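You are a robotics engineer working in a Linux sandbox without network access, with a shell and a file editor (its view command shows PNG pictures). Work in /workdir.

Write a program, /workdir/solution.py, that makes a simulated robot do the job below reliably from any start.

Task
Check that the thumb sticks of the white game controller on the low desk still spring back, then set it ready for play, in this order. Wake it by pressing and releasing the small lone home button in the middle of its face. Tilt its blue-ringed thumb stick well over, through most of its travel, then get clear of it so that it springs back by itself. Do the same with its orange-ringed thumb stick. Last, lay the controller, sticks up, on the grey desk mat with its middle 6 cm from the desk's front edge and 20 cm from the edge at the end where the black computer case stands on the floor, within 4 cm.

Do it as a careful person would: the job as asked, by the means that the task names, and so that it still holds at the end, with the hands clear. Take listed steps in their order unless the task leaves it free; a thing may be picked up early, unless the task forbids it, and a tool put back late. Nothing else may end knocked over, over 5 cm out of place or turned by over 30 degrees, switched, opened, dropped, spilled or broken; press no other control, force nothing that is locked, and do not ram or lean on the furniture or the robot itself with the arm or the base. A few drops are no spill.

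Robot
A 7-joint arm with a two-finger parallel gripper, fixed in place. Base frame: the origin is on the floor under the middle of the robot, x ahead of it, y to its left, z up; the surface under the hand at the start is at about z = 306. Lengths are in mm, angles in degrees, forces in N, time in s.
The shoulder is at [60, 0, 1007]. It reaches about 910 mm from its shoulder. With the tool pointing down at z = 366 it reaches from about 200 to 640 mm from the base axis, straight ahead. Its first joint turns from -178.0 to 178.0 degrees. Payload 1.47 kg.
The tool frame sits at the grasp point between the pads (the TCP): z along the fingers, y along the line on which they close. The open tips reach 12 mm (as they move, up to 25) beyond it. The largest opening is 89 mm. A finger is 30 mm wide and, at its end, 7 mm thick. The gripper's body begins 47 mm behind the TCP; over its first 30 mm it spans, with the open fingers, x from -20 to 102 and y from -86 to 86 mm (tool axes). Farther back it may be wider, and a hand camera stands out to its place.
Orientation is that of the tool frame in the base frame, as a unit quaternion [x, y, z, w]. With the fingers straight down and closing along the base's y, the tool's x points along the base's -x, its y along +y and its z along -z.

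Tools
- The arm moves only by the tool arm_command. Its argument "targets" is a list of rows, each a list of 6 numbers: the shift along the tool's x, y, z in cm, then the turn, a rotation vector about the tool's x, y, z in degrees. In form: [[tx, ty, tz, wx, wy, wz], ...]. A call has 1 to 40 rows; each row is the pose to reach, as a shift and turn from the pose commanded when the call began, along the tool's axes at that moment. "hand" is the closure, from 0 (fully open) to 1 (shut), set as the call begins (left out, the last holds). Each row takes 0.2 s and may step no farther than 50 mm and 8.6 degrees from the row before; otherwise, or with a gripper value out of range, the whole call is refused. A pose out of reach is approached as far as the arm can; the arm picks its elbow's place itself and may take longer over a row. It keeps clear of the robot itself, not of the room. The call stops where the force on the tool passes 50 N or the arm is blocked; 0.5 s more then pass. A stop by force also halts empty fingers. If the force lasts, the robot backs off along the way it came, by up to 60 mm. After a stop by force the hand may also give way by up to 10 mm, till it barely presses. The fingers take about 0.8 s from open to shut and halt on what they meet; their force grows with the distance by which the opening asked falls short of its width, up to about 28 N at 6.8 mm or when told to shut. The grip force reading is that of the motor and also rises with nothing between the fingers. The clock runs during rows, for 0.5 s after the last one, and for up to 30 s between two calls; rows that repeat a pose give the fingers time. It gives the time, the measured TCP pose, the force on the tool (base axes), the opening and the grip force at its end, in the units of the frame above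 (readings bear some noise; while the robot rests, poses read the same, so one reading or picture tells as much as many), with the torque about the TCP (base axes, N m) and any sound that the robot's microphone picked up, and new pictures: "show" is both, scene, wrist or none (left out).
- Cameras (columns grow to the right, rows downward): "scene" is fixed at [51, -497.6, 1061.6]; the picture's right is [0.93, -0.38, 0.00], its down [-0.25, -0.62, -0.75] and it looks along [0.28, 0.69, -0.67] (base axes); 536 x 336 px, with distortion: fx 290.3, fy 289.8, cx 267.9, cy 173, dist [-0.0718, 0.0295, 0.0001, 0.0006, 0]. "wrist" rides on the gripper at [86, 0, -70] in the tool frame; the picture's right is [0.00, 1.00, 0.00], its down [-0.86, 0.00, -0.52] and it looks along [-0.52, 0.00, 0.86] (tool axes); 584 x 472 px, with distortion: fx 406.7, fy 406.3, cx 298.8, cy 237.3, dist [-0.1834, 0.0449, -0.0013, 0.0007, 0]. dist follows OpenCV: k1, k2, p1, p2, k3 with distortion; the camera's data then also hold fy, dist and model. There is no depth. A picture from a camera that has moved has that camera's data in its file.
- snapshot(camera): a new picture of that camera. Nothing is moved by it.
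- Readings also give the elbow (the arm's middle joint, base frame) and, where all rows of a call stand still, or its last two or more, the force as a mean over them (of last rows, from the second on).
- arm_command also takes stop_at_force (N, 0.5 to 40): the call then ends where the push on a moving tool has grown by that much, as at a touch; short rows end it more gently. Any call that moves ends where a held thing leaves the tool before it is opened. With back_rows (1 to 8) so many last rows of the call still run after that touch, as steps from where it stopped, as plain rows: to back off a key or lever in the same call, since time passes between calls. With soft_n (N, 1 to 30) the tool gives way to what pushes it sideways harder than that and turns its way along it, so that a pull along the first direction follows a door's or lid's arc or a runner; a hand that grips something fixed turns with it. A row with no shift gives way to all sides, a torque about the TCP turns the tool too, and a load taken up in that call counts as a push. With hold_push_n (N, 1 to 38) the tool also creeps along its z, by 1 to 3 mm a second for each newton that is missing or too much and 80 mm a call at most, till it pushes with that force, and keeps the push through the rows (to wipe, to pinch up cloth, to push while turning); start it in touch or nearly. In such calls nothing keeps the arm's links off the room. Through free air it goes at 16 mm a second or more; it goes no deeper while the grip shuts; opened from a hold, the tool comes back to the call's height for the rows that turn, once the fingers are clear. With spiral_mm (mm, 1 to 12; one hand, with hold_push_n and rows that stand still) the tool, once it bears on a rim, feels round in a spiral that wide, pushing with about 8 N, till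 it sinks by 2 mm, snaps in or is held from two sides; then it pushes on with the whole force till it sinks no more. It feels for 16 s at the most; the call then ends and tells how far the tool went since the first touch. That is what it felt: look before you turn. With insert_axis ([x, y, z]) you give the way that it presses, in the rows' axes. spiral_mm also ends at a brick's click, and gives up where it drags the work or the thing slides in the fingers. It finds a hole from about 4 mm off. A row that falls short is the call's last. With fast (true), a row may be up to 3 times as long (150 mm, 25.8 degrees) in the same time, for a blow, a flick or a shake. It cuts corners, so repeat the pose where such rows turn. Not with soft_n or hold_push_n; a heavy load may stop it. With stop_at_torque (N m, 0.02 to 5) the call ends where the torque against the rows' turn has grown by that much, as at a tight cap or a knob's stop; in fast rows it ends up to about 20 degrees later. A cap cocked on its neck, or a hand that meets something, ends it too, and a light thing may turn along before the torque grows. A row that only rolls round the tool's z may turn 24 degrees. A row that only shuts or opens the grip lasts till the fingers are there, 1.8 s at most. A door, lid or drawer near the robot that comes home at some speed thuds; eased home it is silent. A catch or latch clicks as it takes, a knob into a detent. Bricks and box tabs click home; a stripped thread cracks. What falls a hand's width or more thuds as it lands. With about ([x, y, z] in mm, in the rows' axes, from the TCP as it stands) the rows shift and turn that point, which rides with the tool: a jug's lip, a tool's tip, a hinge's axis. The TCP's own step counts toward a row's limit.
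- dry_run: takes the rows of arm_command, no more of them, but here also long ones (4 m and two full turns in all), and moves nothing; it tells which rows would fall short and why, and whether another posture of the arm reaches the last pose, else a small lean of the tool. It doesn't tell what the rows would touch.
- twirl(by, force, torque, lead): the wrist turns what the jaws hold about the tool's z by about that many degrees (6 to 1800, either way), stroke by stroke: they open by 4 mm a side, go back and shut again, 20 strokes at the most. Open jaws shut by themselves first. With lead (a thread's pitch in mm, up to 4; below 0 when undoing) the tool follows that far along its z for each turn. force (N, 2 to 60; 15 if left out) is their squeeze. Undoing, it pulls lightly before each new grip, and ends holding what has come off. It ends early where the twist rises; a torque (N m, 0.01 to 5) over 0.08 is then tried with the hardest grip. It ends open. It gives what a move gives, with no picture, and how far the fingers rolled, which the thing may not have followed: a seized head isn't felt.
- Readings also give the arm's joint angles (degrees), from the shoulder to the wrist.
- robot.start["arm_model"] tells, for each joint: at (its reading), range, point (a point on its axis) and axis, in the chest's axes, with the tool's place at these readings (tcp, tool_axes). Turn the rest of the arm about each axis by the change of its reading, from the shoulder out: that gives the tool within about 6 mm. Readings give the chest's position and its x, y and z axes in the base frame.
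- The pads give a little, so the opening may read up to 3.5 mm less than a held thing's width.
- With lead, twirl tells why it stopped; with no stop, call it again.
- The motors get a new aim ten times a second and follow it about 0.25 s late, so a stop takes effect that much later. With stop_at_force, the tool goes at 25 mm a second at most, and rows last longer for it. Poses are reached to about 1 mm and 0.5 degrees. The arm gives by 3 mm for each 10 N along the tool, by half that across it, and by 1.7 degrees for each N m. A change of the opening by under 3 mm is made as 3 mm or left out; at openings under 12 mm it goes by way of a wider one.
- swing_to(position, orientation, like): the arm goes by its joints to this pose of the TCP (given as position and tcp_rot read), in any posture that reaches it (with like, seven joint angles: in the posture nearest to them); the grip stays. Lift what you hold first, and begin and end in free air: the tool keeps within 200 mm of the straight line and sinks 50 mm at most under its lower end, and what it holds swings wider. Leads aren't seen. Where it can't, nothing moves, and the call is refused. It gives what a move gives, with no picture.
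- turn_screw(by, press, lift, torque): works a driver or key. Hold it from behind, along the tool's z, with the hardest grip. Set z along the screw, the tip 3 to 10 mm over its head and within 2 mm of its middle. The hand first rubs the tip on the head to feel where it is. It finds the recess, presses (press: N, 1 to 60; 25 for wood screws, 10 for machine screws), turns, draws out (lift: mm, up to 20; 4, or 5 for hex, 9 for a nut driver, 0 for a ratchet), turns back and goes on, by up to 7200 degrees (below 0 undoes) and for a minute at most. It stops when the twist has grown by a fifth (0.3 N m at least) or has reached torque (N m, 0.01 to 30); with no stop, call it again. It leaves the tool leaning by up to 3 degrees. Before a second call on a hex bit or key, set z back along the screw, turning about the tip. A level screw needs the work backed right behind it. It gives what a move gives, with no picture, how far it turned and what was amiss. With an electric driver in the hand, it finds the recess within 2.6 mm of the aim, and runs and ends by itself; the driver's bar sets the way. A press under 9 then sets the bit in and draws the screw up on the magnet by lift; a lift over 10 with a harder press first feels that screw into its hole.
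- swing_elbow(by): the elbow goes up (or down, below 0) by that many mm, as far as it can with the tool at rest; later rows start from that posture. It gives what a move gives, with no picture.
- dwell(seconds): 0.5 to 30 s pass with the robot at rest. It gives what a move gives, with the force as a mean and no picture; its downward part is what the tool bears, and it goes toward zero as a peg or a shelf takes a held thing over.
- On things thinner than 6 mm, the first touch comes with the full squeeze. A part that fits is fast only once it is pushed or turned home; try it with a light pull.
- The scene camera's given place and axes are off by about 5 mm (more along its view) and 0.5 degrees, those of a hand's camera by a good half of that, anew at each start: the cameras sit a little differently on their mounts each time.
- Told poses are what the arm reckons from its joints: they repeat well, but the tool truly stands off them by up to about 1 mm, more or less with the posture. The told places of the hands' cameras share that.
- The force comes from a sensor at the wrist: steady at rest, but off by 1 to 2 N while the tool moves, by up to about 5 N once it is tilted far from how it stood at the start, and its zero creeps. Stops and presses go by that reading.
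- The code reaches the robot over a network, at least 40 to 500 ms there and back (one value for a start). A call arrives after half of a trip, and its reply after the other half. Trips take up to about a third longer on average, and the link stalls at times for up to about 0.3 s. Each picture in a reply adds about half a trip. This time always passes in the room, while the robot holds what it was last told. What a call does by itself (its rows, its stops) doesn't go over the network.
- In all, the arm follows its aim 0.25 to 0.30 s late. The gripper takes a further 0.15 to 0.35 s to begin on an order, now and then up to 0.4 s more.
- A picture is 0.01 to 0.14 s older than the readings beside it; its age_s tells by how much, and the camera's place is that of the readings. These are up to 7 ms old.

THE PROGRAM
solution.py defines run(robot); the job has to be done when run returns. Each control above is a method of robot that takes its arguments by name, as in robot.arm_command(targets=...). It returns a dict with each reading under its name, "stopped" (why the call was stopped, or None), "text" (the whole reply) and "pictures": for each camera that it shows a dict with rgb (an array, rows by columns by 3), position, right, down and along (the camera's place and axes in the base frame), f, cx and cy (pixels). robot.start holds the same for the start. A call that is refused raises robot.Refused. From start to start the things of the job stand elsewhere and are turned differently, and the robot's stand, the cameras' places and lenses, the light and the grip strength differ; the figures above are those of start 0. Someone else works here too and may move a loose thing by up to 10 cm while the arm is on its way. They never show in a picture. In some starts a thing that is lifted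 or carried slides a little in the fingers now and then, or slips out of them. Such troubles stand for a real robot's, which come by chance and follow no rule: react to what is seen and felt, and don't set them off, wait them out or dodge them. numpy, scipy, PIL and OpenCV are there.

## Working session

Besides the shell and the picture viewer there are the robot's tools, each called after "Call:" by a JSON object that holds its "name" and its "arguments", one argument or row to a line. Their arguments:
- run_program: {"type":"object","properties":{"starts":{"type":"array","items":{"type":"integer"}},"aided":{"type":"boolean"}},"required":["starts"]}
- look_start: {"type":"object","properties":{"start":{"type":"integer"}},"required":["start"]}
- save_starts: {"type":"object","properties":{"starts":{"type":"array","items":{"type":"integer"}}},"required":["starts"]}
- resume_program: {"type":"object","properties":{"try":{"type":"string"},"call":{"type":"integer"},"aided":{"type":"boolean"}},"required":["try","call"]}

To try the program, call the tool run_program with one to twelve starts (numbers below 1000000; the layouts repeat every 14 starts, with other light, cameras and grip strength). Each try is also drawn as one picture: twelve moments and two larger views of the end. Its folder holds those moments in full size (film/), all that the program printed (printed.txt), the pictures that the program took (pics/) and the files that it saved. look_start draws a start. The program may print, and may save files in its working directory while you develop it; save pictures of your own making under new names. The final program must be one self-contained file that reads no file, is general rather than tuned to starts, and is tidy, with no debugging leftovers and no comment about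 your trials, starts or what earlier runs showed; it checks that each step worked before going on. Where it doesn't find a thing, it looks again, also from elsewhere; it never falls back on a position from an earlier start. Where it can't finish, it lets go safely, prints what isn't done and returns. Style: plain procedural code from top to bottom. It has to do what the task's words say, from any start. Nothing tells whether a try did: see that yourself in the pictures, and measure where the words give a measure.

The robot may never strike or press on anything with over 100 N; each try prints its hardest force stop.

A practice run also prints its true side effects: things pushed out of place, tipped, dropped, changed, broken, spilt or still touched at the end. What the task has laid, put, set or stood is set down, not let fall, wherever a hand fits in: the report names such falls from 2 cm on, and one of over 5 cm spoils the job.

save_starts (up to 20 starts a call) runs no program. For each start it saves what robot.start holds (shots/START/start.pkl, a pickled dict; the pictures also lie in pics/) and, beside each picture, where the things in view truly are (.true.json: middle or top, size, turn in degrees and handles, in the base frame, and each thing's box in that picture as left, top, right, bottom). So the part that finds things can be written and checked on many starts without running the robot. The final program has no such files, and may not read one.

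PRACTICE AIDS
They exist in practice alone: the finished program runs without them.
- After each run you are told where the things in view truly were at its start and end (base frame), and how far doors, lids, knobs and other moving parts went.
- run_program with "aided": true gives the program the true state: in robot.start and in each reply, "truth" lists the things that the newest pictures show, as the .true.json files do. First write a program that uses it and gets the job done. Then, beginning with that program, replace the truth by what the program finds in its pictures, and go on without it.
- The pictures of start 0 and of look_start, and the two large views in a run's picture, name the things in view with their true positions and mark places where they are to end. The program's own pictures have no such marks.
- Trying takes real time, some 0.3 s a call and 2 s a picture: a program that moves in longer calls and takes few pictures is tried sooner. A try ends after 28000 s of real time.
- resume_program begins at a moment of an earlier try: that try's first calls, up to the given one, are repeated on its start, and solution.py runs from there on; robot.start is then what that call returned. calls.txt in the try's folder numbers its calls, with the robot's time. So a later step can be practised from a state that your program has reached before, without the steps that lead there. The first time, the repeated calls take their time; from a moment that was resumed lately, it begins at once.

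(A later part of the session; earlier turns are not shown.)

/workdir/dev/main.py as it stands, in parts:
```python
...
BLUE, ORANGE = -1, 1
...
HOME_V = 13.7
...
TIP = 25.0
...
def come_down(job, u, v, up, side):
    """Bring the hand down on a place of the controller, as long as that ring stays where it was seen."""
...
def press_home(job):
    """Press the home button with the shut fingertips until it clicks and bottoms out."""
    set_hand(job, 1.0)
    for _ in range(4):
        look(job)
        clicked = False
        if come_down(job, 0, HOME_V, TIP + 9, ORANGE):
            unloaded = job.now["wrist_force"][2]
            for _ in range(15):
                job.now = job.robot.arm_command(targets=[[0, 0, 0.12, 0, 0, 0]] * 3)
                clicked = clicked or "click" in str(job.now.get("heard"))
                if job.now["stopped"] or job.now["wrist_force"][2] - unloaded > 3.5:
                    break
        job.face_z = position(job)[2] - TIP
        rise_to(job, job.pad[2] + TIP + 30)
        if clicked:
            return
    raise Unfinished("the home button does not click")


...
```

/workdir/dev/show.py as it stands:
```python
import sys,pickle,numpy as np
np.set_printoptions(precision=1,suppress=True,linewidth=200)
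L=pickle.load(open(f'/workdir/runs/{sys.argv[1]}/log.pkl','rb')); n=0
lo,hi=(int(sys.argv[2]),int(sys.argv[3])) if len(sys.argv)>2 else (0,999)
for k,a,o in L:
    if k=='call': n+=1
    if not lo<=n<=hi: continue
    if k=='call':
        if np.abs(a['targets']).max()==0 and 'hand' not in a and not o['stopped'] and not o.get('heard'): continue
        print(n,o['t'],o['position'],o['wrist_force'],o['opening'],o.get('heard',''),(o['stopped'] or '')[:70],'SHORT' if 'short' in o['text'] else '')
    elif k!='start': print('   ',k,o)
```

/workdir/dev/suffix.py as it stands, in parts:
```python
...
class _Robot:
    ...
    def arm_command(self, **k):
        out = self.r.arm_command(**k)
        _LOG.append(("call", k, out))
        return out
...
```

View /workdir/runs/016_start307/film.png

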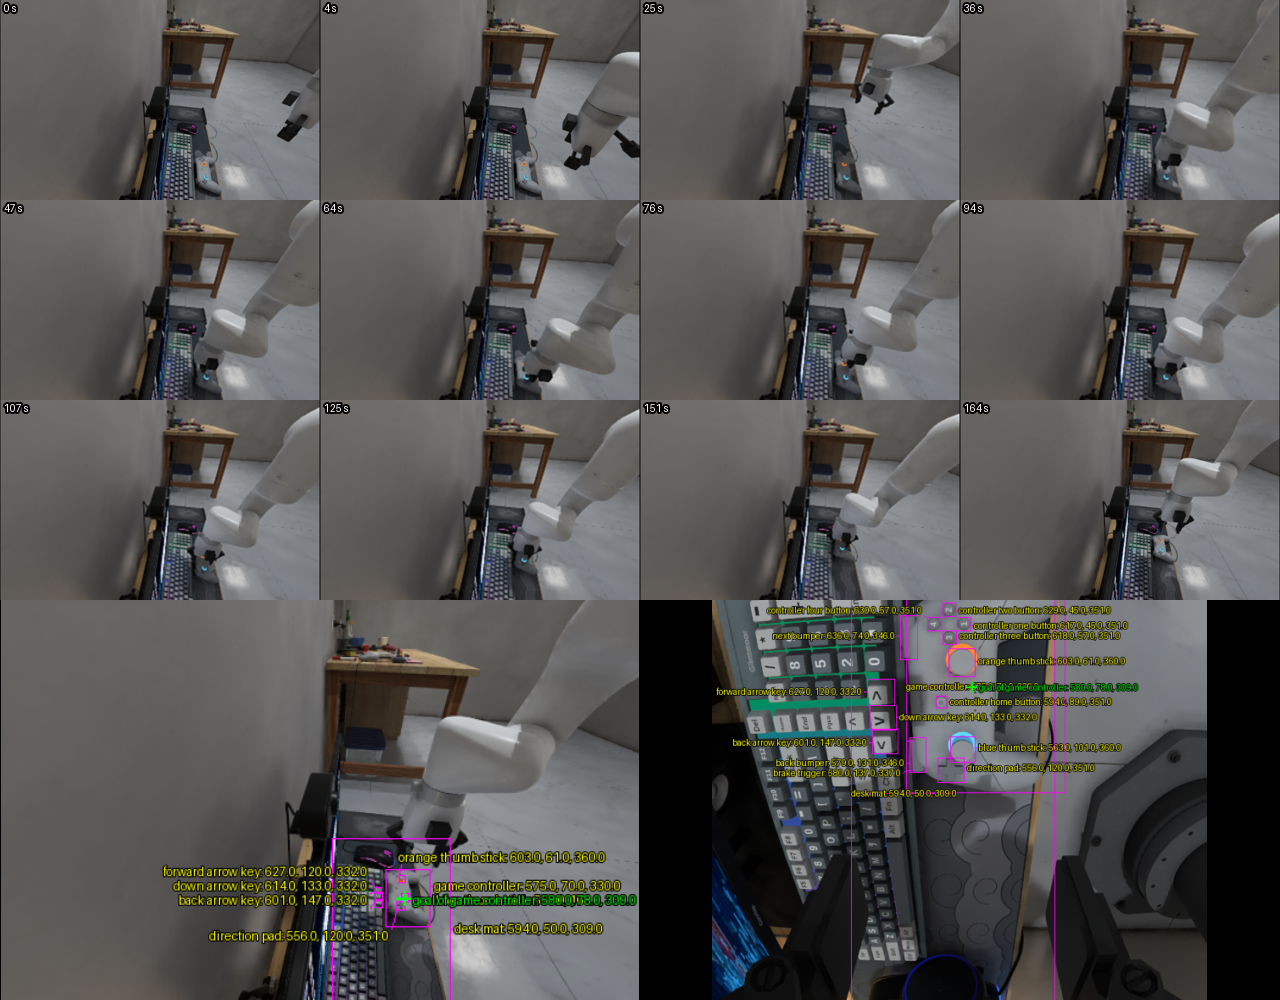

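```bash
cd /workdir && ls runs/015_start253 runs/016_start307 runs/016_start307/film runs/016_start307/pics | head -120; cat runs/016_start307/calls.txt | tr '\n' ';' | sed 's/ s arm_command//g'; echo; python3 dev/show.py 014_start253 30 38 | cut -c1-200
```

```text
runs/015_start253:
away_scene.png
calls.txt
film
film.png
held_scene.png
pics
printed.txt
solution.py

runs/016_start307:
calls.txt
film
film.png
pics
printed.txt
solution.py

runs/016_start307/film:
00_0s.png
01_4s.png
02_25s.png
03_36s.png
04_47s.png
05_64s.png
06_76s.png
07_94s.png
08_107s.png
09_125s.png
10_151s.png
11_164s.png

runs/016_start307/pics:
000_scene.json
000_scene.png
000_wrist.json
000_wrist.png
001_scene.json
001_scene.png
001_wrist.json
001_wrist.png
002_scene.json
002_scene.png
002_wrist.json
002_wrist.png
004_wrist.json
004_wrist.png
006_wrist.json
006_wrist.png
007_wrist.json
007_wrist.png
010_wrist.json
010_wrist.png
011_wrist.json
011_wrist.png
013_wrist.json
013_wrist.png
016_wrist.json
016_wrist.png
017_wrist.json
017_wrist.png
019_wrist.json
019_wrist.png
038_wrist.json
038_wrist.png
039_wrist.json
039_wrist.png
040_wrist.json
040_wrist.png
042_wrist.json
042_wrist.png
044_wrist.json
044_wrist.png
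046_wrist.json
046_wrist.png
047_wrist.json
047_wrist.png
048_wrist.json
048_wrist.png
050_wrist.json
050_wrist.png
052_wrist.json
052_wrist.png
054_wrist.json
054_wrist.png
057_wrist.json
057_wrist.png
058_wrist.json
058_wrist.png
061_wrist.json
061_wrist.png
062_wrist.json
062_wrist.png
064_wrist.json
064_wrist.png
069_wrist.json
069_wrist.png
070_wrist.json
070_wrist.png
071_wrist.json
071_wrist.png
074_wrist.json
074_wrist.png
075_wrist.json
075_wrist.png
077_wrist.json
077_wrist.png
082_wrist.json
082_wrist.png
083_wrist.json
083_wrist.png
084_wrist.json
084_wrist.png
087_wrist.json
087_wrist.png
088_wrist.json
088_wrist.png
089_wrist.json
089_wrist.png
095_wrist.json
1 1.3;2 4.0;3 6.9 s swing_to;4 9.4;5 13.6;6 16.7;7 18.8;8 21.4;9 24.5;10 27.0;11 30.9;12 34.3;13 36.1;14 38.6;15 40.1;16 41.4;17 42.7;18 44.0;19 45.4;20 46.7;21 48.0;22 49.3;23 50.7;24 52.0;25 53.3;26 54.6;27 56.0;28 57.7;29 59.0;30 60.8;31 63.7;32 66.3;33 68.2;34 69.5;35 71.4;36 73.4;37 76.2;38 79.0;39 80.8;40 82.4;41 84.2;42 88.0;43 89.3;44 93.7;45 96.6;46 98.7;47 101.8;48 103.6;49 104.8;50 107.4;51 109.7;52 111.0;53 112.8;54 117.3;55 120.2;56 122.2;57 125.0;58 127.1;59 128.3;60 130.8;61 133.1;62 134.5;63 136.3;64 140.7;65 143.4;66 145.3;67 148.0;68 150.6;69 154.1;70 156.7;71 159.2;72 160.6;73 163.6;
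30 61.5 [435.0, 227.6, 423.9] [-0.1, 0.0, 0.2] 0.0   
    see_controller [453.3 211.8 351.  -47.1]
    try_stick None
31 63.2 [436.3, 230.1, 422.8] [0.2, 0.0, 0.4] 0.0   
    see_controller [453.5 211.7 351.2 -47.1]
32 65.1 [455.0, 182.4, 403.0] [0.1, 0.4, 0.2] 0.0   
    ring_is_at True
33 67.6 [454.4, 182.3, 382.3] [0.0, 0.3, 0.1] 0.0   
    ring_is_at True
34 70.4 [464.3, 191.6, 382.7] [-1.2, 0.0, 0.1] 0.0 thud  
    pushed (array([473.6, 190.8, 351.2]), np.float64(20.218675600901264))
35 72.1 [464.6, 192.3, 407.6] [0.3, 0.0, -0.1] 0.0   
36 73.5 [436.1, 229.1, 423.1] [0.3, 0.2, -0.3] 0.0   
    see_controller [454.2 211.8 351.2 -46.2]
    try_stick None
37 75.3 [436.7, 230.2, 422.9] [0.2, 0.2, -0.2] 0.0   
    see_controller [454.1 212.  351.1 -46.2]
38 78.5 [436.7, 230.2, 422.9] [0.1, 0.3, 0.0] 65.5   
```

```bash
cd /workdir && cat > /tmp/a.py <<'EOF'
import json,glob,cv2,numpy as np,re,os
d='runs/016_start307/pics/'
for f in sorted(glob.glob(d+'*_wrist.json')):
    j=json.load(open(f)); print(os.path.basename(f), np.round(j['position'],1), end=' | ')
print()
ims=[]
for n in ('054','057','058','061','064','069','070','071','074'):
    im=cv2.imread(d+n+'_wrist.png'); im=cv2.resize(im,(438,354)); cv2.putText(im,n,(5,25),0,0.8,(0,255,0),2); ims.append(im)
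cv2.imwrite('/tmp/m.png',np.vstack([np.hstack(ims[i:i+3]) for i in (0,3,6)]))
for r in sorted(glob.glob('runs/01[0346]_start*')):
    nums=sorted(int(os.path.basename(f)[:3]) for f in glob.glob(r+'/pics/*_wrist.json'))
    gaps=np.diff(nums); i=gaps.argmax()
    z=json.load(open(f'{r}/pics/{nums[i]:03d}_wrist.json'))['position'][2]
    print(r, 'gap',gaps[i],'cam z',round(z,1))
EOF
python3 /tmp/a.py
```

```text
000_wrist.json [272.  -19.5 663.1] | 001_wrist.json [272.  -19.7 663.1] | 002_wrist.json [321.8 106.3 630.6] | 004_wrist.json [479.5  84.2 586.8] | 006_wrist.json [575.2 180.1 557. ] | 007_wrist.json [534.3 128.5 515.8] | 010_wrist.json [419.1  46.  636.1] | 011_wrist.json [559.3 -99.8 637.2] | 013_wrist.json [ 629.2 -170.2  635.9] | 016_wrist.json [528.8 130.5 498.5] | 017_wrist.json [557.3 122.8 477.7] | 019_wrist.json [557.  123.5 460.9] | 038_wrist.json [528.6 129.9 498.2] | 039_wrist.json [508.7 124.5 478.4] | 040_wrist.json [508.9 123.8 452.4] | 042_wrist.json [519.5 133.3 451.7] | 044_wrist.json [529.5 131.4 498.7] | 046_wrist.json [528.6 130.4 497.7] | 047_wrist.json [547.9  84.  478. ] | 048_wrist.json [547.6  84.  453.4] | 050_wrist.json [557.6  91.8 451.9] | 052_wrist.json [528.4 130.4 498.2] | 054_wrist.json [530.1 131.7 498. ] | 057_wrist.json [553.3 116.2 478.1] | 058_wrist.json [553.7 117.2 421.5] | 061_wrist.json [554.3 117.5 430.8] | 062_wrist.json [577.5  93.8 431.4] | 064_wrist.json [585.4  87.  432.1] | 069_wrist.json [561.7 101.7 498.4] | 070_wrist.json [581.2  89.6 478.3] | 071_wrist.json [581.4  90.8 420.6] | 074_wrist.json [581.3  91.5 431.3] | 075_wrist.json [603.3  67.9 431.6] | 077_wrist.json [616.3  57.4 431.6] | 082_wrist.json [592.4  71.4 498.1] | 083_wrist.json [610.9  61.  478. ] | 084_wrist.json [611.7  62.2 420.3] | 087_wrist.json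 [610.7  62.3 431.2] | 088_wrist.json [629.1  42.6 431.1] | 089_wrist.json [647.6  25.1 431.1] | 095_wrist.json [624.2  39.4 498.4] | 
runs/010_start101 gap 19 cam z 458.7
runs/010_start102 gap 19 cam z 461.0
runs/010_start103 gap 18 cam z 458.6
runs/010_start104 gap 12 cam z 453.8
runs/010_start105 gap 15 cam z 455.5
runs/010_start106 gap 17 cam z 458.6
runs/013_start207 gap 9 cam z 451.6
runs/013_start208 gap 15 cam z 457.1
runs/013_start209 gap 19 cam z 460.6
runs/013_start210 gap 11 cam z 453.7
runs/013_start211 gap 19 cam z 459.6
runs/013_start212 gap 18 cam z 460.0
runs/013_start213 gap 18 cam z 460.2
runs/013_start214 gap 12 cam z 454.4
runs/014_start20 gap 11 cam z 453.7
runs/014_start251 gap 15 cam z 456.4
runs/014_start252 gap 15 cam z 457.3
runs/014_start253 gap 13 cam z 456.4
runs/014_start254 gap 15 cam z 457.8
runs/014_start255 gap 20 cam z 462.0
runs/014_start256 gap 16 cam z 457.9
runs/014_start50 gap 13 cam z 454.5
runs/016_start301 gap 17 cam z 459.7
runs/016_start302 gap 16 cam z 458.4
runs/016_start303 gap 15 cam z 458.0
runs/016_start304 gap 14 cam z 455.6
runs/016_start305 gap 16 cam z 458.6
runs/016_start306 gap 19 cam z 460.1
runs/016_start307 gap 19 cam z 460.9
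runs/016_start308 gap 9 cam z 450.7
runs/016_start309 gap 15 cam z 456.7
runs/016_start310 gap 15 cam z 456.8
runs/016_start311 gap 14 cam z 455.4
runs/016_start312 gap 11 cam z 454.3
```

View /tmp/m.png

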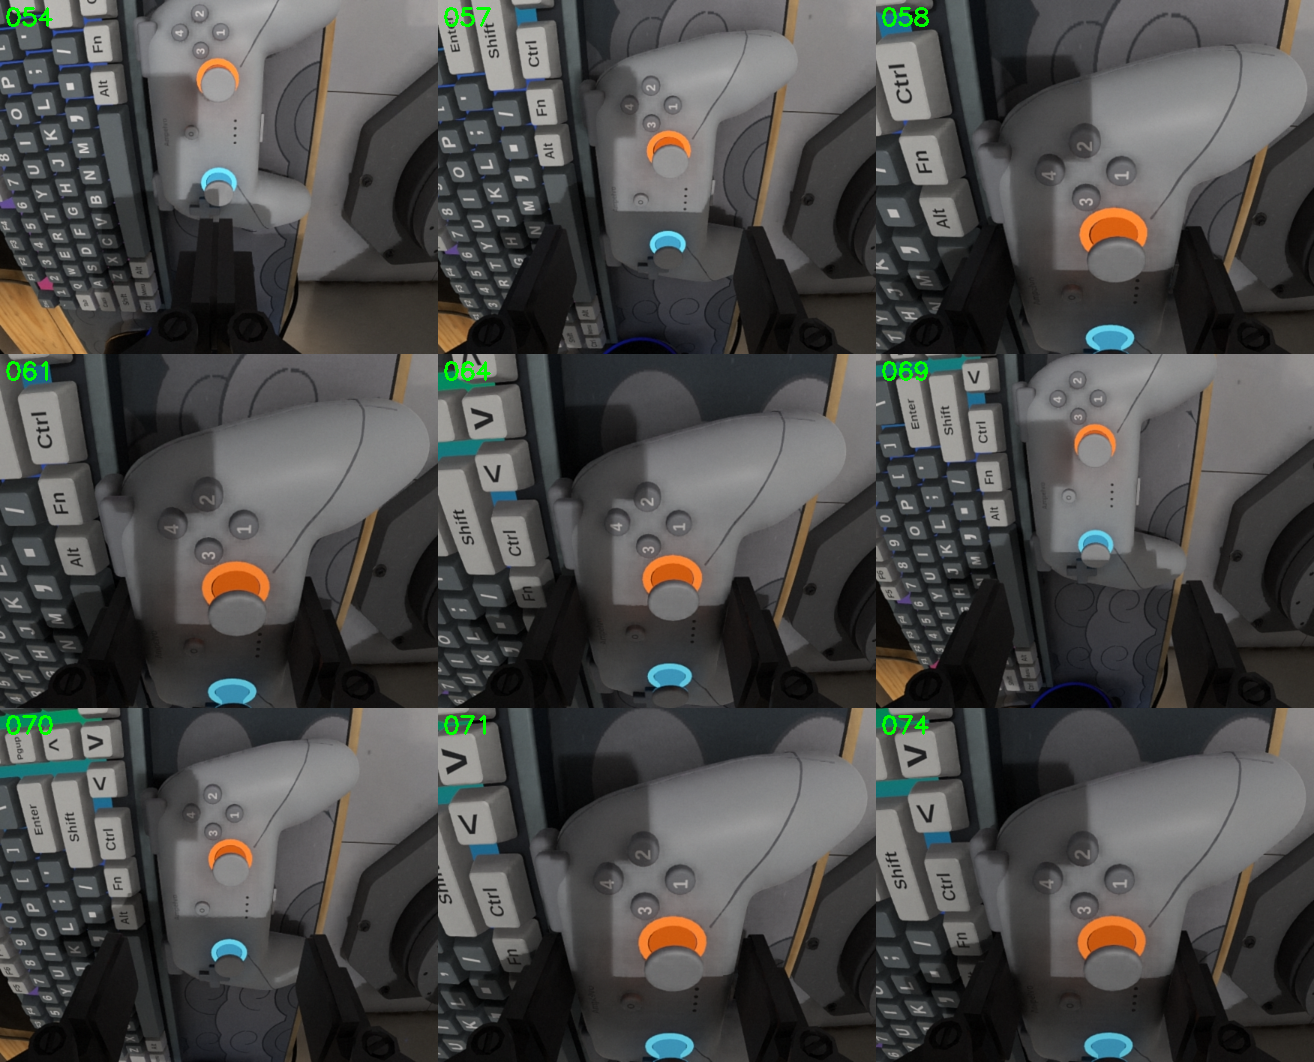

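```bash
cd /workdir && cat > solution.py <<'EOF'
def run(robot):
    for i in range(12):
        r = robot.arm_command(targets=[[0, 0, -0.1 if i else 0, 0, 0, 0]] * 2, show="both")
        print(r["position"][2], r["wrist_force"], r.get("heard"), [t["now"] for t in r["truth"] if "orange" in t["name"]])
EOF
```

```text
(no output)
```

Call:
{"name": "resume_program", "arguments": {
  "try": "014_start253",
  "call": 34,
  "aided": true
}}

```text
start 253: the program ran to its end; ended at 84 s after 12 calls; force stops 0; side effects: none; picture: runs/017_start253/film.png
truly, at the start (base frame, mm): controller home button middle [464.0, 217.0, 351.0], slid to -0.0 (shut 0.0, open 2.0); blue thumb stick middle [433.0, 229.0, 360.0], turned to -0.0 degrees (shut 0.0, open 22.0); orange thumb stick middle [473.0, 189.0, 360.0], turned to -0.0 degrees (shut 0.0, open 22.0); game controller middle [445.0, 198.0, 330.0], turned -45.0 degrees; desk mat top [559.0, 85.0, 309.0], turned -45.0 degrees; direction pad middle [426.0, 248.0, 351.0], slid to -0.0 (shut 0.0, open 2.0); headset middle [286.0, 431.0, 370.0], turned -45.0 degrees; back bumper middle [449.0, 259.0, 346.0], slid to -0.0 (shut 0.0, open 1.0); menu key middle [400.0, 355.0, 332.0], slid to -0.0 (shut 0.0, open 4.0); alt key middle [416.0, 338.0, 332.0], slid to -0.0 (shut 0.0, open 4.0); control key middle [383.0, 371.0, 332.0], slid to -0.0 (shut 0.0, open 4.0); brake trigger middle [449.0, 265.0, 337.0], slid to -0.0 (shut 0.0, open 4.0); monitor screen middle [581.0, 354.0, 524.0], turned to -0.0 degrees (shut -4.0, open 15.0); letter z key middle [424.0, 356.0, 333.0], slid to -0.0 (shut 0.0, open 4.0); shift key middle [403.0, 378.0, 333.0], slid to -0.0 (shut 0.0, open 4.0); letter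 x key middle [437.0, 342.0, 333.0], slid to -0.0 (shut 0.0, open 4.0)
truly, at the end (base frame, mm): controller home button middle [466.0, 219.0, 351.0], slid to -0.0 (shut 0.0, open 2.0); orange thumb stick middle [475.0, 191.0, 360.0], turned to -0.3 degrees (shut 0.0, open 22.0); game controller middle [447.0, 200.0, 330.0], turned -45.0 degrees; desk mat top [559.0, 85.0, 309.0], turned -45.0 degrees; controller three button middle [490.0, 187.0, 351.0], slid to -0.0 (shut 0.0, open 2.0); controller one button middle [489.0, 175.0, 351.0], slid to -0.0 (shut 0.0, open 2.0); controller four button middle [502.0, 187.0, 351.0], slid to -0.0 (shut 0.0, open 2.0); controller two button middle [501.0, 175.0, 351.0], slid to -0.0 (shut 0.0, open 2.0); next bumper middle [507.0, 204.0, 346.0], slid to -0.0 (shut 0.0, open 1.0); throttle trigger middle [514.0, 205.0, 337.0], slid to -0.0 (shut 0.0, open 4.0); back bumper middle [451.0, 261.0, 346.0], slid to -0.0 (shut 0.0, open 1.0); second alt key middle [513.0, 237.0, 332.0], slid to -0.0 (shut 0.0, open 4.0); function key middle [529.0, 221.0, 332.0], slid to -0.0 (shut 0.0, open 4.0); brake trigger middle [452.0, 267.0, 337.0], slid to -0.0 (shut 0.0, open 4.0); second control key middle [546.0, 202.0, 332.0], slid to -0.0 (shut 0.0, open 4.0); full stop key middle [528.0, 249.0, 333.0], slid to -0.0 (shut 0.0, open 4.0)
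truly, parts that move: controller home button slides from 0 (shut) to 2 (open) mm: -0 at the start, -0 to -0 on the way, -0 at the end; blue thumb stick turns from 0 (shut) to 22 (open) degrees: -0 at the start, -1.7 to 22 on the way, -1.7 at the end; orange thumb stick turns from 0 (shut) to 22 (open) degrees: -0 at the start, -0.3 to 22 on the way, -0.3 at the end; direction pad slides from 0 (shut) to 2 (open) mm: -0 at the start, -0 to -0 on the way, -0 at the end; back bumper slides from 0 (shut) to 1 (open) mm: -0 at the start, -0 to -0 on the way, -0 at the end; menu key slides from 0 (shut) to 4 (open) mm: -0 at the start, -0 to -0 on the way, -0 at the end; alt key slides from 0 (shut) to 4 (open) mm: -0 at the start, -0 to -0 on the way, -0 at the end; control key slides from 0 (shut) to 4 (open) mm: -0 at the start, -0 to -0 on the way, -0 at the end
382.6 [-1.1, -0.3, -0.1] None [22.0]
383.3 [-0.5, -0.4, -0.6] None [22.0]
384.1 [-0.3, -0.1, -1.0] None [18.9]
385.3 [-0.4, -0.5, -0.3] None [18.3]
386.5 [-0.4, -0.5, -0.2] None [18.8]
387.6 [-0.3, -0.5, 0.5] None [15.8]
388.4 [0.4, 0.3, 0.0] None [1.3]
389.5 [0.2, 0.0, 0.1] None [-0.3]
390.3 [-0.1, 0.2, -0.1] None [-0.3]
391.4 [-0.2, 0.2, 0.2] None [-0.3]
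392.2 [0.1, 0.5, 0.1] None [-0.3]
393.3 [-0.1, 0.5, -0.1] None [-0.3]
```

```bash
cd /workdir && cp dev/main.py solution.py
```

```text
(no output)
```

```bash
cd /workdir && python3 - <<'EOF'
p='dev/main.py'; s=open(p).read()
a='come_down(job, 0, HOME_V, TIP + 9, ORANGE)'; b='            for _ in range(15):\n'
assert s.count(a)==1 and s.count(b)==1
s=s.replace(a,'come_down(job, 0, HOME_V, TIP + 12, ORANGE)').replace(b,'            for _ in range(25):\n')
open(p,'w').write(s)
EOF
cp dev/main.py solution.py && python3 -m py_compile solution.py && sed -n '/^def press_home/,/^def try_stick/p' solution.py
```

```text
def press_home(job):
    """Press the home button with the shut fingertips until it clicks and bottoms out."""
    set_hand(job, 1.0)
    for _ in range(4):
        look(job)
        clicked = False
        if come_down(job, 0, HOME_V, TIP + 12, ORANGE):
            unloaded = job.now["wrist_force"][2]
            for _ in range(25):
                job.now = job.robot.arm_command(targets=[[0, 0, 0.12, 0, 0, 0]] * 3)
                clicked = clicked or "click" in str(job.now.get("heard"))
                if job.now["stopped"] or job.now["wrist_force"][2] - unloaded > 3.5:
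                    break
        job.face_z = position(job)[2] - TIP
        rise_to(job, job.pad[2] + TIP + 30)
        if clicked:
            return
    raise Unfinished("the home button does not click")


def try_stick(job, side):
```

Call:
{"name": "run_program", "arguments": {
  "starts": [4101,4102,4103,4104,4105,4106,4107,4108,4109,4110,4111,4112]
}}

```text
start 4101: the program ran to its end; ended at 130 s after 57 calls; force stops 0; side effects: none; picture: runs/018_start4101/film.png
truly, at the start (base frame, mm): controller home button middle [499.0, 182.0, 351.0], slid to -0.0 (shut 0.0, open 2.0); blue thumb stick middle [468.0, 194.0, 360.0], turned to -0.0 degrees (shut 0.0, open 22.0); orange thumb stick middle [508.0, 154.0, 360.0], turned to -0.0 degrees (shut 0.0, open 22.0); game controller middle [480.0, 163.0, 330.0], turned -45.0 degrees; desk mat top [594.0, 50.0, 309.0], turned -45.0 degrees; webcam middle [582.0, 365.0, 695.0], turned -45.0 degrees; webcam head middle [578.0, 360.0, 739.0], turned to -0.0 degrees (shut -60.0, open 60.0); direction pad middle [461.0, 213.0, 351.0], slid to -0.0 (shut 0.0, open 2.0); monitor screen middle [616.0, 319.0, 524.0], turned to -0.0 degrees (shut -4.0, open 15.0); back bumper middle [484.0, 223.0, 346.0], slid to -0.0 (shut 0.0, open 1.0); controller one button middle [522.0, 137.0, 351.0], slid to -0.0 (shut 0.0, open 2.0); headset volume wheel middle [339.0, 303.0, 336.0], turned to 120.0 degrees (shut 0.0, open 240.0); controller four button middle [535.0, 150.0, 351.0], slid to -0.0 (shut 0.0, open 2.0); controller two button middle [534.0, 138.0, 351.0], slid to -0.0 (shut 0.0, open 2.0); headset middle [321.0, 396.0, 370.0], turned -45.0 degrees; next bumper middle [541.0, 167.0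, 346.0], slid to -0.0 (shut 0.0, open 1.0)
truly, at the end (base frame, mm): controller home button middle [594.0, 89.0, 351.0], slid to -0.0 (shut 0.0, open 2.0); blue thumb stick middle [563.0, 100.0, 360.0], turned to -0.3 degrees (shut 0.0, open 22.0); orange thumb stick middle [603.0, 60.0, 360.0], turned to -0.1 degrees (shut 0.0, open 22.0); game controller middle [575.0, 69.0, 330.0], turned -44.0 degrees; desk mat top [594.0, 50.0, 309.0], turned -45.0 degrees; direction pad middle [555.0, 119.0, 351.0], slid to -0.0 (shut 0.0, open 2.0); back bumper middle [579.0, 130.0, 346.0], slid to -0.0 (shut 0.0, open 1.0); controller three button middle [618.0, 56.0, 351.0], slid to -0.0 (shut 0.0, open 2.0); controller one button middle [618.0, 44.0, 351.0], slid to -0.0 (shut 0.0, open 2.0); controller four button middle [630.0, 57.0, 351.0], slid to -0.0 (shut 0.0, open 2.0); brake trigger middle [579.0, 136.0, 337.0], slid to -0.0 (shut 0.0, open 4.0); controller two button middle [630.0, 45.0, 351.0], slid to -0.0 (shut 0.0, open 2.0); next bumper middle [636.0, 74.0, 346.0], slid to -0.0 (shut 0.0, open 1.0); back arrow key middle [601.0, 147.0, 332.0], slid to -0.0 (shut 0.0, open 4.0); down arrow key middle [614.0, 133.0, 332.0], slid to -0.0 (shut 0.0, open 4.0); forward arrow key middle [627.0, 120.0, 332.0], slid to -0.0 (shut 0.0, open 4.0)
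truly, parts that move: controller home button slides from 0 (shut) to 2 (open) mm: -0 at the start, -0 to 1.5 on the way, -0 at the end; blue thumb stick turns from 0 (shut) to 22 (open) degrees: -0 at the start, -0.7 to 21.8 on the way, -0.3 at the end; orange thumb stick turns from 0 (shut) to 22 (open) degrees: -0 at the start, -1.5 to 22 on the way, -0.1 at the end; webcam head turns from -60 (shut) to 60 (open) degrees: -0 at the start, -0 to -0 on the way, -0 at the end; direction pad slides from 0 (shut) to 2 (open) mm: -0 at the start, -0 to -0 on the way, -0 at the end; monitor screen turns from -4 (shut) to 15 (open) degrees: -0 at the start, -0 to -0 on the way, -0 at the end; back bumper slides from 0 (shut) to 1 (open) mm: -0 at the start, -0 to -0 on the way, -0 at the end; controller one button slides from 0 (shut) to 2 (open) mm: -0 at the start, -0 to -0 on the way, -0 at the end
Done: the controller is awake, both sticks spring back, and it lies at its place.

start 4102: the program ran to its end; ended at 117 s after 54 calls; force stops 0; side effects: none; picture: runs/018_start4102/film.png
truly, at the start (base frame, mm): controller home button middle [464.0, 147.0, 351.0], slid to -0.0 (shut 0.0, open 2.0); blue thumb stick middle [433.0, 159.0, 360.0], turned to -0.0 degrees (shut 0.0, open 22.0); orange thumb stick middle [473.0, 118.0, 360.0], turned to -0.0 degrees (shut 0.0, open 22.0); game controller middle [445.0, 127.0, 330.0], turned -45.0 degrees; desk mat top [559.0, 14.0, 309.0], turned -45.0 degrees; controller one button middle [487.0, 102.0, 351.0], slid to -0.0 (shut 0.0, open 2.0); direction pad middle [426.0, 178.0, 351.0], slid to -0.0 (shut 0.0, open 2.0); controller three button middle [488.0, 114.0, 351.0], slid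 to -0.0 (shut 0.0, open 2.0); controller two button middle [499.0, 103.0, 351.0], slid to -0.0 (shut 0.0, open 2.0); controller four button middle [500.0, 115.0, 351.0], slid to -0.0 (shut 0.0, open 2.0); back bumper middle [449.0, 188.0, 346.0], slid to -0.0 (shut 0.0, open 1.0); next bumper middle [505.0, 132.0, 346.0], slid to -0.0 (shut 0.0, open 1.0); monitor screen middle [581.0, 283.0, 524.0], turned to -0.0 degrees (shut -4.0, open 15.0); second alt key middle [512.0, 167.0, 332.0], slid to -0.0 (shut 0.0, open 4.0); space key middle [464.0, 217.0, 332.0], slid to -0.0 (shut 0.0, open 4.0); function key middle [529.0, 150.0, 332.0], slid to -0.0 (shut 0.0, open 4.0)
truly, at the end (base frame, mm): controller home button middle [559.0, 53.0, 351.0], slid to -0.0 (shut 0.0, open 2.0); blue thumb stick middle [528.0, 65.0, 360.0], turned to -0.1 degrees (shut 0.0, open 22.0); orange thumb stick middle [568.0, 25.0, 360.0], turned to -0.1 degrees (shut 0.0, open 22.0); game controller middle [540.0, 34.0, 330.0], turned -45.0 degrees; desk mat top [559.0, 14.0, 309.0], turned -45.0 degrees; direction pad middle [520.0, 84.0, 351.0], slid to -0.0 (shut 0.0, open 2.0); back bumper middle [544.0, 95.0, 346.0], slid to -0.0 (shut 0.0, open 1.0); controller three button middle [583.0, 21.0, 351.0], slid to -0.0 (shut 0.0, open 2.0); controller one button middle [582.0, 9.0, 351.0], slid to -0.0 (shut 0.0, open 2.0); controller four button middle [595.0, 21.0, 351.0], slid to -0.0 (shut 0.0, open 2.0); brake trigger middle [544.0, 101.0, 337.0], slid to -0.0 (shut 0.0, open 4.0); controller two button middle [594.0, 9.0, 351.0], slid to -0.0 (shut 0.0, open 2.0); next bumper middle [600.0, 38.0, 346.0], slid to -0.0 (shut 0.0, open 1.0); down arrow key middle [579.0,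 98.0, 332.0], slid to -0.0 (shut 0.0, open 4.0); back arrow key middle [566.0, 111.0, 332.0], slid to -0.0 (shut 0.0, open 4.0); forward arrow key middle [592.0, 85.0, 332.0], slid to -0.0 (shut 0.0, open 4.0)
truly, parts that move: controller home button slides from 0 (shut) to 2 (open) mm: -0 at the start, -0 to 1.5 on the way, -0 at the end; blue thumb stick turns from 0 (shut) to 22 (open) degrees: -0 at the start, -1.2 to 22 on the way, -0.1 at the end; orange thumb stick turns from 0 (shut) to 22 (open) degrees: -0 at the start, -1.6 to 22 on the way, -0.1 at the end; controller one button slides from 0 (shut) to 2 (open) mm: -0 at the start, -0 to -0 on the way, -0 at the end; direction pad slides from 0 (shut) to 2 (open) mm: -0 at the start, -0 to -0 on the way, -0 at the end; controller three button slides from 0 (shut) to 2 (open) mm: -0 at the start, -0 to -0 on the way, -0 at the end; controller two button slides from 0 (shut) to 2 (open) mm: -0 at the start, -0 to -0 on the way, -0 at the end; controller four button slides from 0 (shut) to 2 (open) mm: -0 at the start, -0 to -0 on the way, -0 at the end
Done: the controller is awake, both sticks spring back, and it lies at its place.

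start 4103: the program ran to its end; ended at 150 s after 65 calls; force stops 0; side effects: none; picture: runs/018_start4103/film.png
truly, at the start (base frame, mm): controller home button middle [464.0, 217.0, 351.0], slid to -0.0 (shut 0.0, open 2.0); blue thumb stick middle [433.0, 229.0, 360.0], turned to -0.0 degrees (shut 0.0, open 22.0); orange thumb stick middle [473.0, 189.0, 360.0], turned to -0.0 degrees (shut 0.0, open 22.0); game controller middle [445.0, 198.0, 330.0], turned -45.0 degrees; desk mat top [559.0, 85.0, 309.0], turned -45.0 degrees; headset middle [286.0, 431.0, 370.0], turned -45.0 degrees; monitor screen middle [581.0, 354.0, 524.0], turned to -0.0 degrees (shut -4.0, open 15.0); webcam middle [547.0, 400.0, 695.0], turned -45.0 degrees; control key middle [383.0, 371.0, 332.0], slid to -0.0 (shut 0.0, open 4.0); shift key middle [403.0, 378.0, 333.0], slid to -0.0 (shut 0.0, open 4.0); menu key middle [400.0, 355.0, 332.0], slid to -0.0 (shut 0.0, open 4.0); caps lock key middle [413.0, 394.0, 334.0], slid to -0.0 (shut 0.0, open 4.0); tab key middle [425.0, 408.0, 335.0], slid to -0.0 (shut 0.0, open 4.0); letter z key middle [424.0, 356.0, 333.0], slid to -0.0 (shut 0.0, open 4.0); letter a key middle [431.0, 375.0, 334.0], slid to -0.0 (shut 0.0, open 4.0); alt key middle [416.0, 338.0, 332.0], slid to -0.0 (shut 0.0, open 4.0)
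truly, at the end (base frame, mm): controller home button middle [558.0, 127.0, 351.0], slid to -0.0 (shut 0.0, open 2.0); blue thumb stick middle [526.0, 139.0, 360.0], turned to -0.1 degrees (shut 0.0, open 22.0); orange thumb stick middle [567.0, 98.0, 360.0], turned to -0.1 degrees (shut 0.0, open 22.0); game controller middle [538.0, 108.0, 330.0], turned -45.0 degrees; desk mat top [559.0, 85.0, 309.0], turned -45.0 degrees; direction pad middle [519.0, 158.0, 351.0], slid to -0.0 (shut 0.0, open 2.0); back bumper middle [543.0, 168.0, 346.0], slid to -0.0 (shut 0.0, open 1.0); controller three button middle [582.0, 94.0, 351.0], slid to -0.0 (shut 0.0, open 2.0); controller one button middle [581.0, 82.0, 351.0], slid to -0.0 (shut 0.0, open 2.0); controller four button middle [594.0, 95.0, 351.0], slid to -0.0 (shut 0.0, open 2.0); brake trigger middle [543.0, 175.0, 337.0], slid to -0.0 (shut 0.0, open 4.0); controller two button middle [593.0, 83.0, 351.0], slid to -0.0 (shut 0.0, open 2.0); next bumper middle [599.0, 112.0, 346.0], slid to -0.0 (shut 0.0, open 1.0); back arrow key middle [566.0, 182.0, 332.0], slid to -0.0 (shut 0.0, open 4.0); down arrow key middle [579.0, 169.0, 332.0], slid to -0.0 (shut 0.0, open 4.0); forward arrow key middle [592.0, 155.0, 332.0], slid to -0.0 (shut 0.0, open 4.0)
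truly, parts that move: controller home button slides from 0 (shut) to 2 (open) mm: -0 at the start, -0 to 1.5 on the way, -0 at the end; blue thumb stick turns from 0 (shut) to 22 (open) degrees: -0 at the start, -1.3 to 22 on the way, -0.1 at the end; orange thumb stick turns from 0 (shut) to 22 (open) degrees: -0 at the start, -1 to 22 on the way, -0.1 at the end; monitor screen turns from -4 (shut) to 15 (open) degrees: -0 at the start, -0 to -0 on the way, -0 at the end; control key slides from 0 (shut) to 4 (open) mm: -0 at the start, -0 to -0 on the way, -0 at the end; shift key slides from 0 (shut) to 4 (open) mm: -0 at the start, -0 to -0 on the way, -0 at the end; menu key slides from 0 (shut) to 4 (open) mm: -0 at the start, -0 to -0 on the way, -0 at the end; caps lock key slides from 0 (shut) to 4 (open) mm: -0 at the start, -0 to -0 on the way, -0 at the end
The controller has slid or met something; setting it down for a new grip.
Done: the controller is awake, both sticks spring back, and it lies at its place.

start 4104: the program ran to its end; ended at 141 s after 56 calls; force stops 0; side effects: none; picture: runs/018_start4104/film.png
truly, at the start (base frame, mm): controller home button middle [499.0, 182.0, 351.0], slid to -0.0 (shut 0.0, open 2.0); blue thumb stick middle [468.0, 194.0, 360.0], turned to -0.0 degrees (shut 0.0, open 22.0); orange thumb stick middle [508.0, 153.0, 360.0], turned to -0.0 degrees (shut 0.0, open 22.0); game controller middle [480.0, 163.0, 330.0], turned -45.0 degrees; desk mat top [594.0, 49.0, 309.0], turned -45.0 degrees; headset middle [322.0, 396.0, 370.0], turned -45.0 degrees; headset volume wheel middle [339.0, 303.0, 336.0], turned to 120.0 degrees (shut 0.0, open 240.0); direction pad middle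 [461.0, 213.0, 351.0], slid to -0.0 (shut 0.0, open 2.0); back bumper middle [484.0, 223.0, 346.0], slid to -0.0 (shut 0.0, open 1.0); webcam middle [582.0, 364.0, 695.0], turned -45.0 degrees; control key middle [419.0, 336.0, 332.0], slid to -0.0 (shut 0.0, open 4.0); menu key middle [435.0, 319.0, 332.0], slid to -0.0 (shut 0.0, open 4.0); alt key middle [451.0, 302.0, 332.0], slid to -0.0 (shut 0.0, open 4.0); brake trigger middle [485.0, 230.0, 337.0], slid to -0.0 (shut 0.0, open 4.0); webcam head middle [578.0, 359.0, 739.0], turned to -0.0 degrees (shut -60.0, open 60.0); shift key middle [439.0, 342.0, 333.0], slid to -0.0 (shut 0.0, open 4.0)
truly, at the end (base frame, mm): controller home button middle [592.0, 91.0, 351.0], slid to -0.0 (shut 0.0, open 2.0); blue thumb stick middle [561.0, 103.0, 360.0], turned to -0.1 degrees (shut 0.0, open 22.0); orange thumb stick middle [602.0, 63.0, 360.0], turned to -0.1 degrees (shut 0.0, open 22.0); game controller middle [573.0, 72.0, 330.0], turned -44.0 degrees; desk mat top [594.0, 50.0, 309.0], turned -45.0 degrees; direction pad middle [554.0, 122.0, 351.0], slid to -0.0 (shut 0.0, open 2.0); back bumper middle [577.0, 132.0, 346.0], slid to -0.0 (shut 0.0, open 1.0); controller three button middle [617.0, 59.0, 351.0], slid to -0.0 (shut 0.0, open 2.0); controller one button middle [616.0, 47.0, 351.0], slid to -0.0 (shut 0.0, open 2.0); controller four button middle [629.0, 60.0, 351.0], slid to -0.0 (shut 0.0, open 2.0); brake trigger middle [578.0, 139.0, 337.0], slid to -0.0 (shut 0.0, open 4.0); controller two button middle [628.0, 48.0, 351.0], slid to -0.0 (shut 0.0, open 2.0); next bumper middle [634.0, 76.0, 346.0], slid to -0.0 (shut 0.0, open 1.0); back arrow key middle [601.0, 147.0, 332.0], slid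 to -0.0 (shut 0.0, open 4.0); down arrow key middle [614.0, 133.0, 332.0], slid to -0.0 (shut 0.0, open 4.0); forward arrow key middle [627.0, 120.0, 332.0], slid to -0.0 (shut 0.0, open 4.0)
truly, parts that move: controller home button slides from 0 (shut) to 2 (open) mm: -0 at the start, -0 to 1.5 on the way, -0 at the end; blue thumb stick turns from 0 (shut) to 22 (open) degrees: -0 at the start, -1.1 to 22 on the way, -0.1 at the end; orange thumb stick turns from 0 (shut) to 22 (open) degrees: -0 at the start, -1.5 to 22 on the way, -0.1 at the end; headset volume wheel turns from 0 (shut) to 240 (open) degrees: 120 at the start, 120 to 120 on the way, 120 at the end; direction pad slides from 0 (shut) to 2 (open) mm: -0 at the start, -0 to -0 on the way, -0 at the end; back bumper slides from 0 (shut) to 1 (open) mm: -0 at the start, -0 to -0 on the way, -0 at the end; control key slides from 0 (shut) to 4 (open) mm: -0 at the start, -0 to -0 on the way, -0 at the end; menu key slides from 0 (shut) to 4 (open) mm: -0 at the start, -0 to -0 on the way, -0 at the end
Done: the controller is awake, both sticks spring back, and it lies at its place.

start 4105: the program ran to its end; ended at 111 s after 50 calls; force stops 0; side effects: none; picture: runs/018_start4105/film.png
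truly, at the start (base frame, mm): controller home button middle [464.0, 146.0, 351.0], slid to -0.0 (shut 0.0, open 2.0); blue thumb stick middle [433.0, 158.0, 360.0], turned to -0.0 degrees (shut 0.0, open 22.0); orange thumb stick middle [473.0, 118.0, 360.0], turned to -0.0 degrees (shut 0.0, open 22.0); game controller middle [445.0, 127.0, 330.0], turned -45.0 degrees; desk mat top [559.0, 14.0, 309.0], turned -45.0 degrees; direction pad middle [426.0, 177.0, 351.0], slid to -0.0 (shut 0.0, open 2.0); back bumper middle [449.0, 188.0, 346.0], slid to -0.0 (shut 0.0, open 1.0); headset middle [286.0, 361.0, 370.0], turned -45.0 degrees; brake trigger middle [450.0, 194.0, 337.0], slid to -0.0 (shut 0.0, open 4.0); monitor screen middle [581.0, 283.0, 524.0], turned to -0.0 degrees (shut -4.0, open 15.0); alt key middle [416.0, 267.0, 332.0], slid to -0.0 (shut 0.0, open 4.0); menu key middle [400.0, 284.0, 332.0], slid to -0.0 (shut 0.0, open 4.0); control key middle [384.0, 300.0, 332.0], slid to -0.0 (shut 0.0, open 4.0); space key middle [464.0, 217.0, 332.0], slid to -0.0 (shut 0.0, open 4.0); webcam middle [547.0, 329.0, 695.0], turned -45.0 degrees; letter x key middle [437.0, 271.0, 333.0], slid to -0.0 (shut 0.0, open 4.0)
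truly, at the end (base frame, mm): controller home button middle [558.0, 53.0, 351.0], slid to -0.0 (shut 0.0, open 2.0); blue thumb stick middle [527.0, 65.0, 360.0], turned to -0.2 degrees (shut 0.0, open 22.0); orange thumb stick middle [568.0, 25.0, 360.0], turned to -0.2 degrees (shut 0.0, open 22.0); game controller middle [539.0, 34.0, 330.0], turned -44.0 degrees; desk mat top [559.0, 14.0, 309.0], turned -45.0 degrees; direction pad middle [520.0, 84.0, 351.0], slid to -0.0 (shut 0.0, open 2.0); back bumper middle [543.0, 94.0, 346.0], slid to -0.0 (shut 0.0, open 1.0); controller three button middle [583.0, 21.0, 351.0], slid to -0.0 (shut 0.0, open 2.0); controller one button middle [582.0, 9.0, 351.0], slid to -0.0 (shut 0.0, open 2.0); controller four button middle [595.0, 21.0, 351.0], slid to -0.0 (shut 0.0, open 2.0); brake trigger middle [544.0, 101.0, 337.0], slid to -0.0 (shut 0.0, open 4.0); controller two button middle [594.0, 9.0, 351.0], slid to -0.0 (shut 0.0, open 2.0); next bumper middle [600.0, 38.0, 346.0], slid to -0.0 (shut 0.0, open 1.0); back arrow key middle [566.0, 111.0, 332.0], slid to -0.0 (shut 0.0, open 4.0); down arrow key middle [579.0, 98.0, 332.0], slid to -0.0 (shut 0.0, open 4.0); forward arrow key middle [592.0, 84.0, 332.0], slid to -0.0 (shut 0.0, open 4.0)
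truly, parts that move: controller home button slides from 0 (shut) to 2 (open) mm: -0 at the start, -0 to -0 on the way, -0 at the end; blue thumb stick turns from 0 (shut) to 22 (open) degrees: -0 at the start, -1 to 21.7 on the way, -0.2 at the end; orange thumb stick turns from 0 (shut) to 22 (open) degrees: -0 at the start, -1 to 21.4 on the way, -0.2 at the end; direction pad slides from 0 (shut) to 2 (open) mm: -0 at the start, -0 to -0 on the way, -0 at the end; back bumper slides from 0 (shut) to 1 (open) mm: -0 at the start, -0 to -0 on the way, -0 at the end; brake trigger slides from 0 (shut) to 4 (open) mm: -0 at the start, -0 to -0 on the way, -0 at the end; monitor screen turns from -4 (shut) to 15 (open) degrees: -0 at the start, -0 to -0 on the way, -0 at the end; alt key slides from 0 (shut) to 4 (open) mm: -0 at the start, -0 to -0 on the way, -0 at the end
Done: the controller is awake, both sticks spring back, and it lies at its place.

start 4106: the program ran to its end; ended at 114 s after 56 calls; force stops 0; side effects: none; picture: runs/018_start4106/film.png
truly, at the start (base frame, mm): controller home button middle [464.0, 217.0, 351.0], slid to -0.0 (shut 0.0, open 2.0); blue thumb stick middle [433.0, 229.0, 360.0], turned to -0.0 degrees (shut 0.0, open 22.0); orange thumb stick middle [473.0, 189.0, 360.0], turned to -0.0 degrees (shut 0.0, open 22.0); game controller middle [445.0, 198.0, 330.0], turned -45.0 degrees; desk mat top [559.0, 85.0, 309.0], turned -45.0 degrees; controller one button middle [487.0, 173.0, 351.0], slid to -0.0 (shut 0.0, open 2.0); controller two button middle [499.0, 173.0, 351.0], slid to -0.0 (shut 0.0, open 2.0); controller three button middle [488.0, 185.0, 351.0], slid to -0.0 (shut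 0.0, open 2.0); controller four button middle [500.0, 185.0, 351.0], slid to -0.0 (shut 0.0, open 2.0); next bumper middle [505.0, 202.0, 346.0], slid to -0.0 (shut 0.0, open 1.0); throttle trigger middle [512.0, 203.0, 337.0], slid to -0.0 (shut 0.0, open 4.0); forward arrow key middle [591.0, 155.0, 332.0], slid to -0.0 (shut 0.0, open 4.0); down arrow key middle [579.0, 169.0, 332.0], slid to -0.0 (shut 0.0, open 4.0); keypad zero key middle [608.0, 139.0, 332.0], slid to -0.0 (shut 0.0, open 4.0); back arrow key middle [566.0, 182.0, 332.0], slid to -0.0 (shut 0.0, open 4.0); decimal key middle [621.0, 125.0, 332.0], slid to -0.0 (shut 0.0, open 4.0)
truly, at the end (base frame, mm): controller home button middle [558.0, 127.0, 351.0], slid to -0.0 (shut 0.0, open 2.0); blue thumb stick middle [527.0, 139.0, 360.0], turned to -0.2 degrees (shut 0.0, open 22.0); orange thumb stick middle [567.0, 98.0, 360.0], turned to -0.2 degrees (shut 0.0, open 22.0); game controller middle [539.0, 107.0, 330.0], turned -45.0 degrees; desk mat top [559.0, 85.0, 309.0], turned -45.0 degrees; direction pad middle [520.0, 158.0, 351.0], slid to -0.0 (shut 0.0, open 2.0); back bumper middle [543.0, 168.0, 346.0], slid to -0.0 (shut 0.0, open 1.0); controller three button middle [582.0, 94.0, 351.0], slid to -0.0 (shut 0.0, open 2.0); controller one button middle [581.0, 82.0, 351.0], slid to -0.0 (shut 0.0, open 2.0); controller four button middle [594.0, 95.0, 351.0], slid to -0.0 (shut 0.0, open 2.0); brake trigger middle [543.0, 175.0, 337.0], slid to -0.0 (shut 0.0, open 4.0); controller two button middle [593.0, 83.0, 351.0], slid to -0.0 (shut 0.0, open 2.0); next bumper middle [599.0, 112.0, 346.0], slid to -0.0 (shut 0.0, open 1.0); back arrow key middle [566.0, 182.0, 332.0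], slid to -0.0 (shut 0.0, open 4.0); down arrow key middle [579.0, 169.0, 332.0], slid to -0.0 (shut 0.0, open 4.0); forward arrow key middle [592.0, 155.0, 332.0], slid to -0.0 (shut 0.0, open 4.0)
truly, parts that move: controller home button slides from 0 (shut) to 2 (open) mm: -0 at the start, -0 to 1.5 on the way, -0 at the end; blue thumb stick turns from 0 (shut) to 22 (open) degrees: -0 at the start, -1 to 22 on the way, -0.2 at the end; orange thumb stick turns from 0 (shut) to 22 (open) degrees: -0 at the start, -1.1 to 22 on the way, -0.2 at the end; controller one button slides from 0 (shut) to 2 (open) mm: -0 at the start, -0 to -0 on the way, -0 at the end; controller two button slides from 0 (shut) to 2 (open) mm: -0 at the start, -0 to -0 on the way, -0 at the end; controller three button slides from 0 (shut) to 2 (open) mm: -0 at the start, -0 to -0 on the way, -0 at the end; controller four button slides from 0 (shut) to 2 (open) mm: -0 at the start, -0 to -0 on the way, -0 at the end; next bumper slides from 0 (shut) to 1 (open) mm: -0 at the start, -0 to -0 on the way, -0 at the end
Done: the controller is awake, both sticks spring back, and it lies at its place.

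start 4107: the program ran to its end; ended at 125 s after 52 calls; force stops 0; side effects: none; picture: runs/018_start4107/film.png
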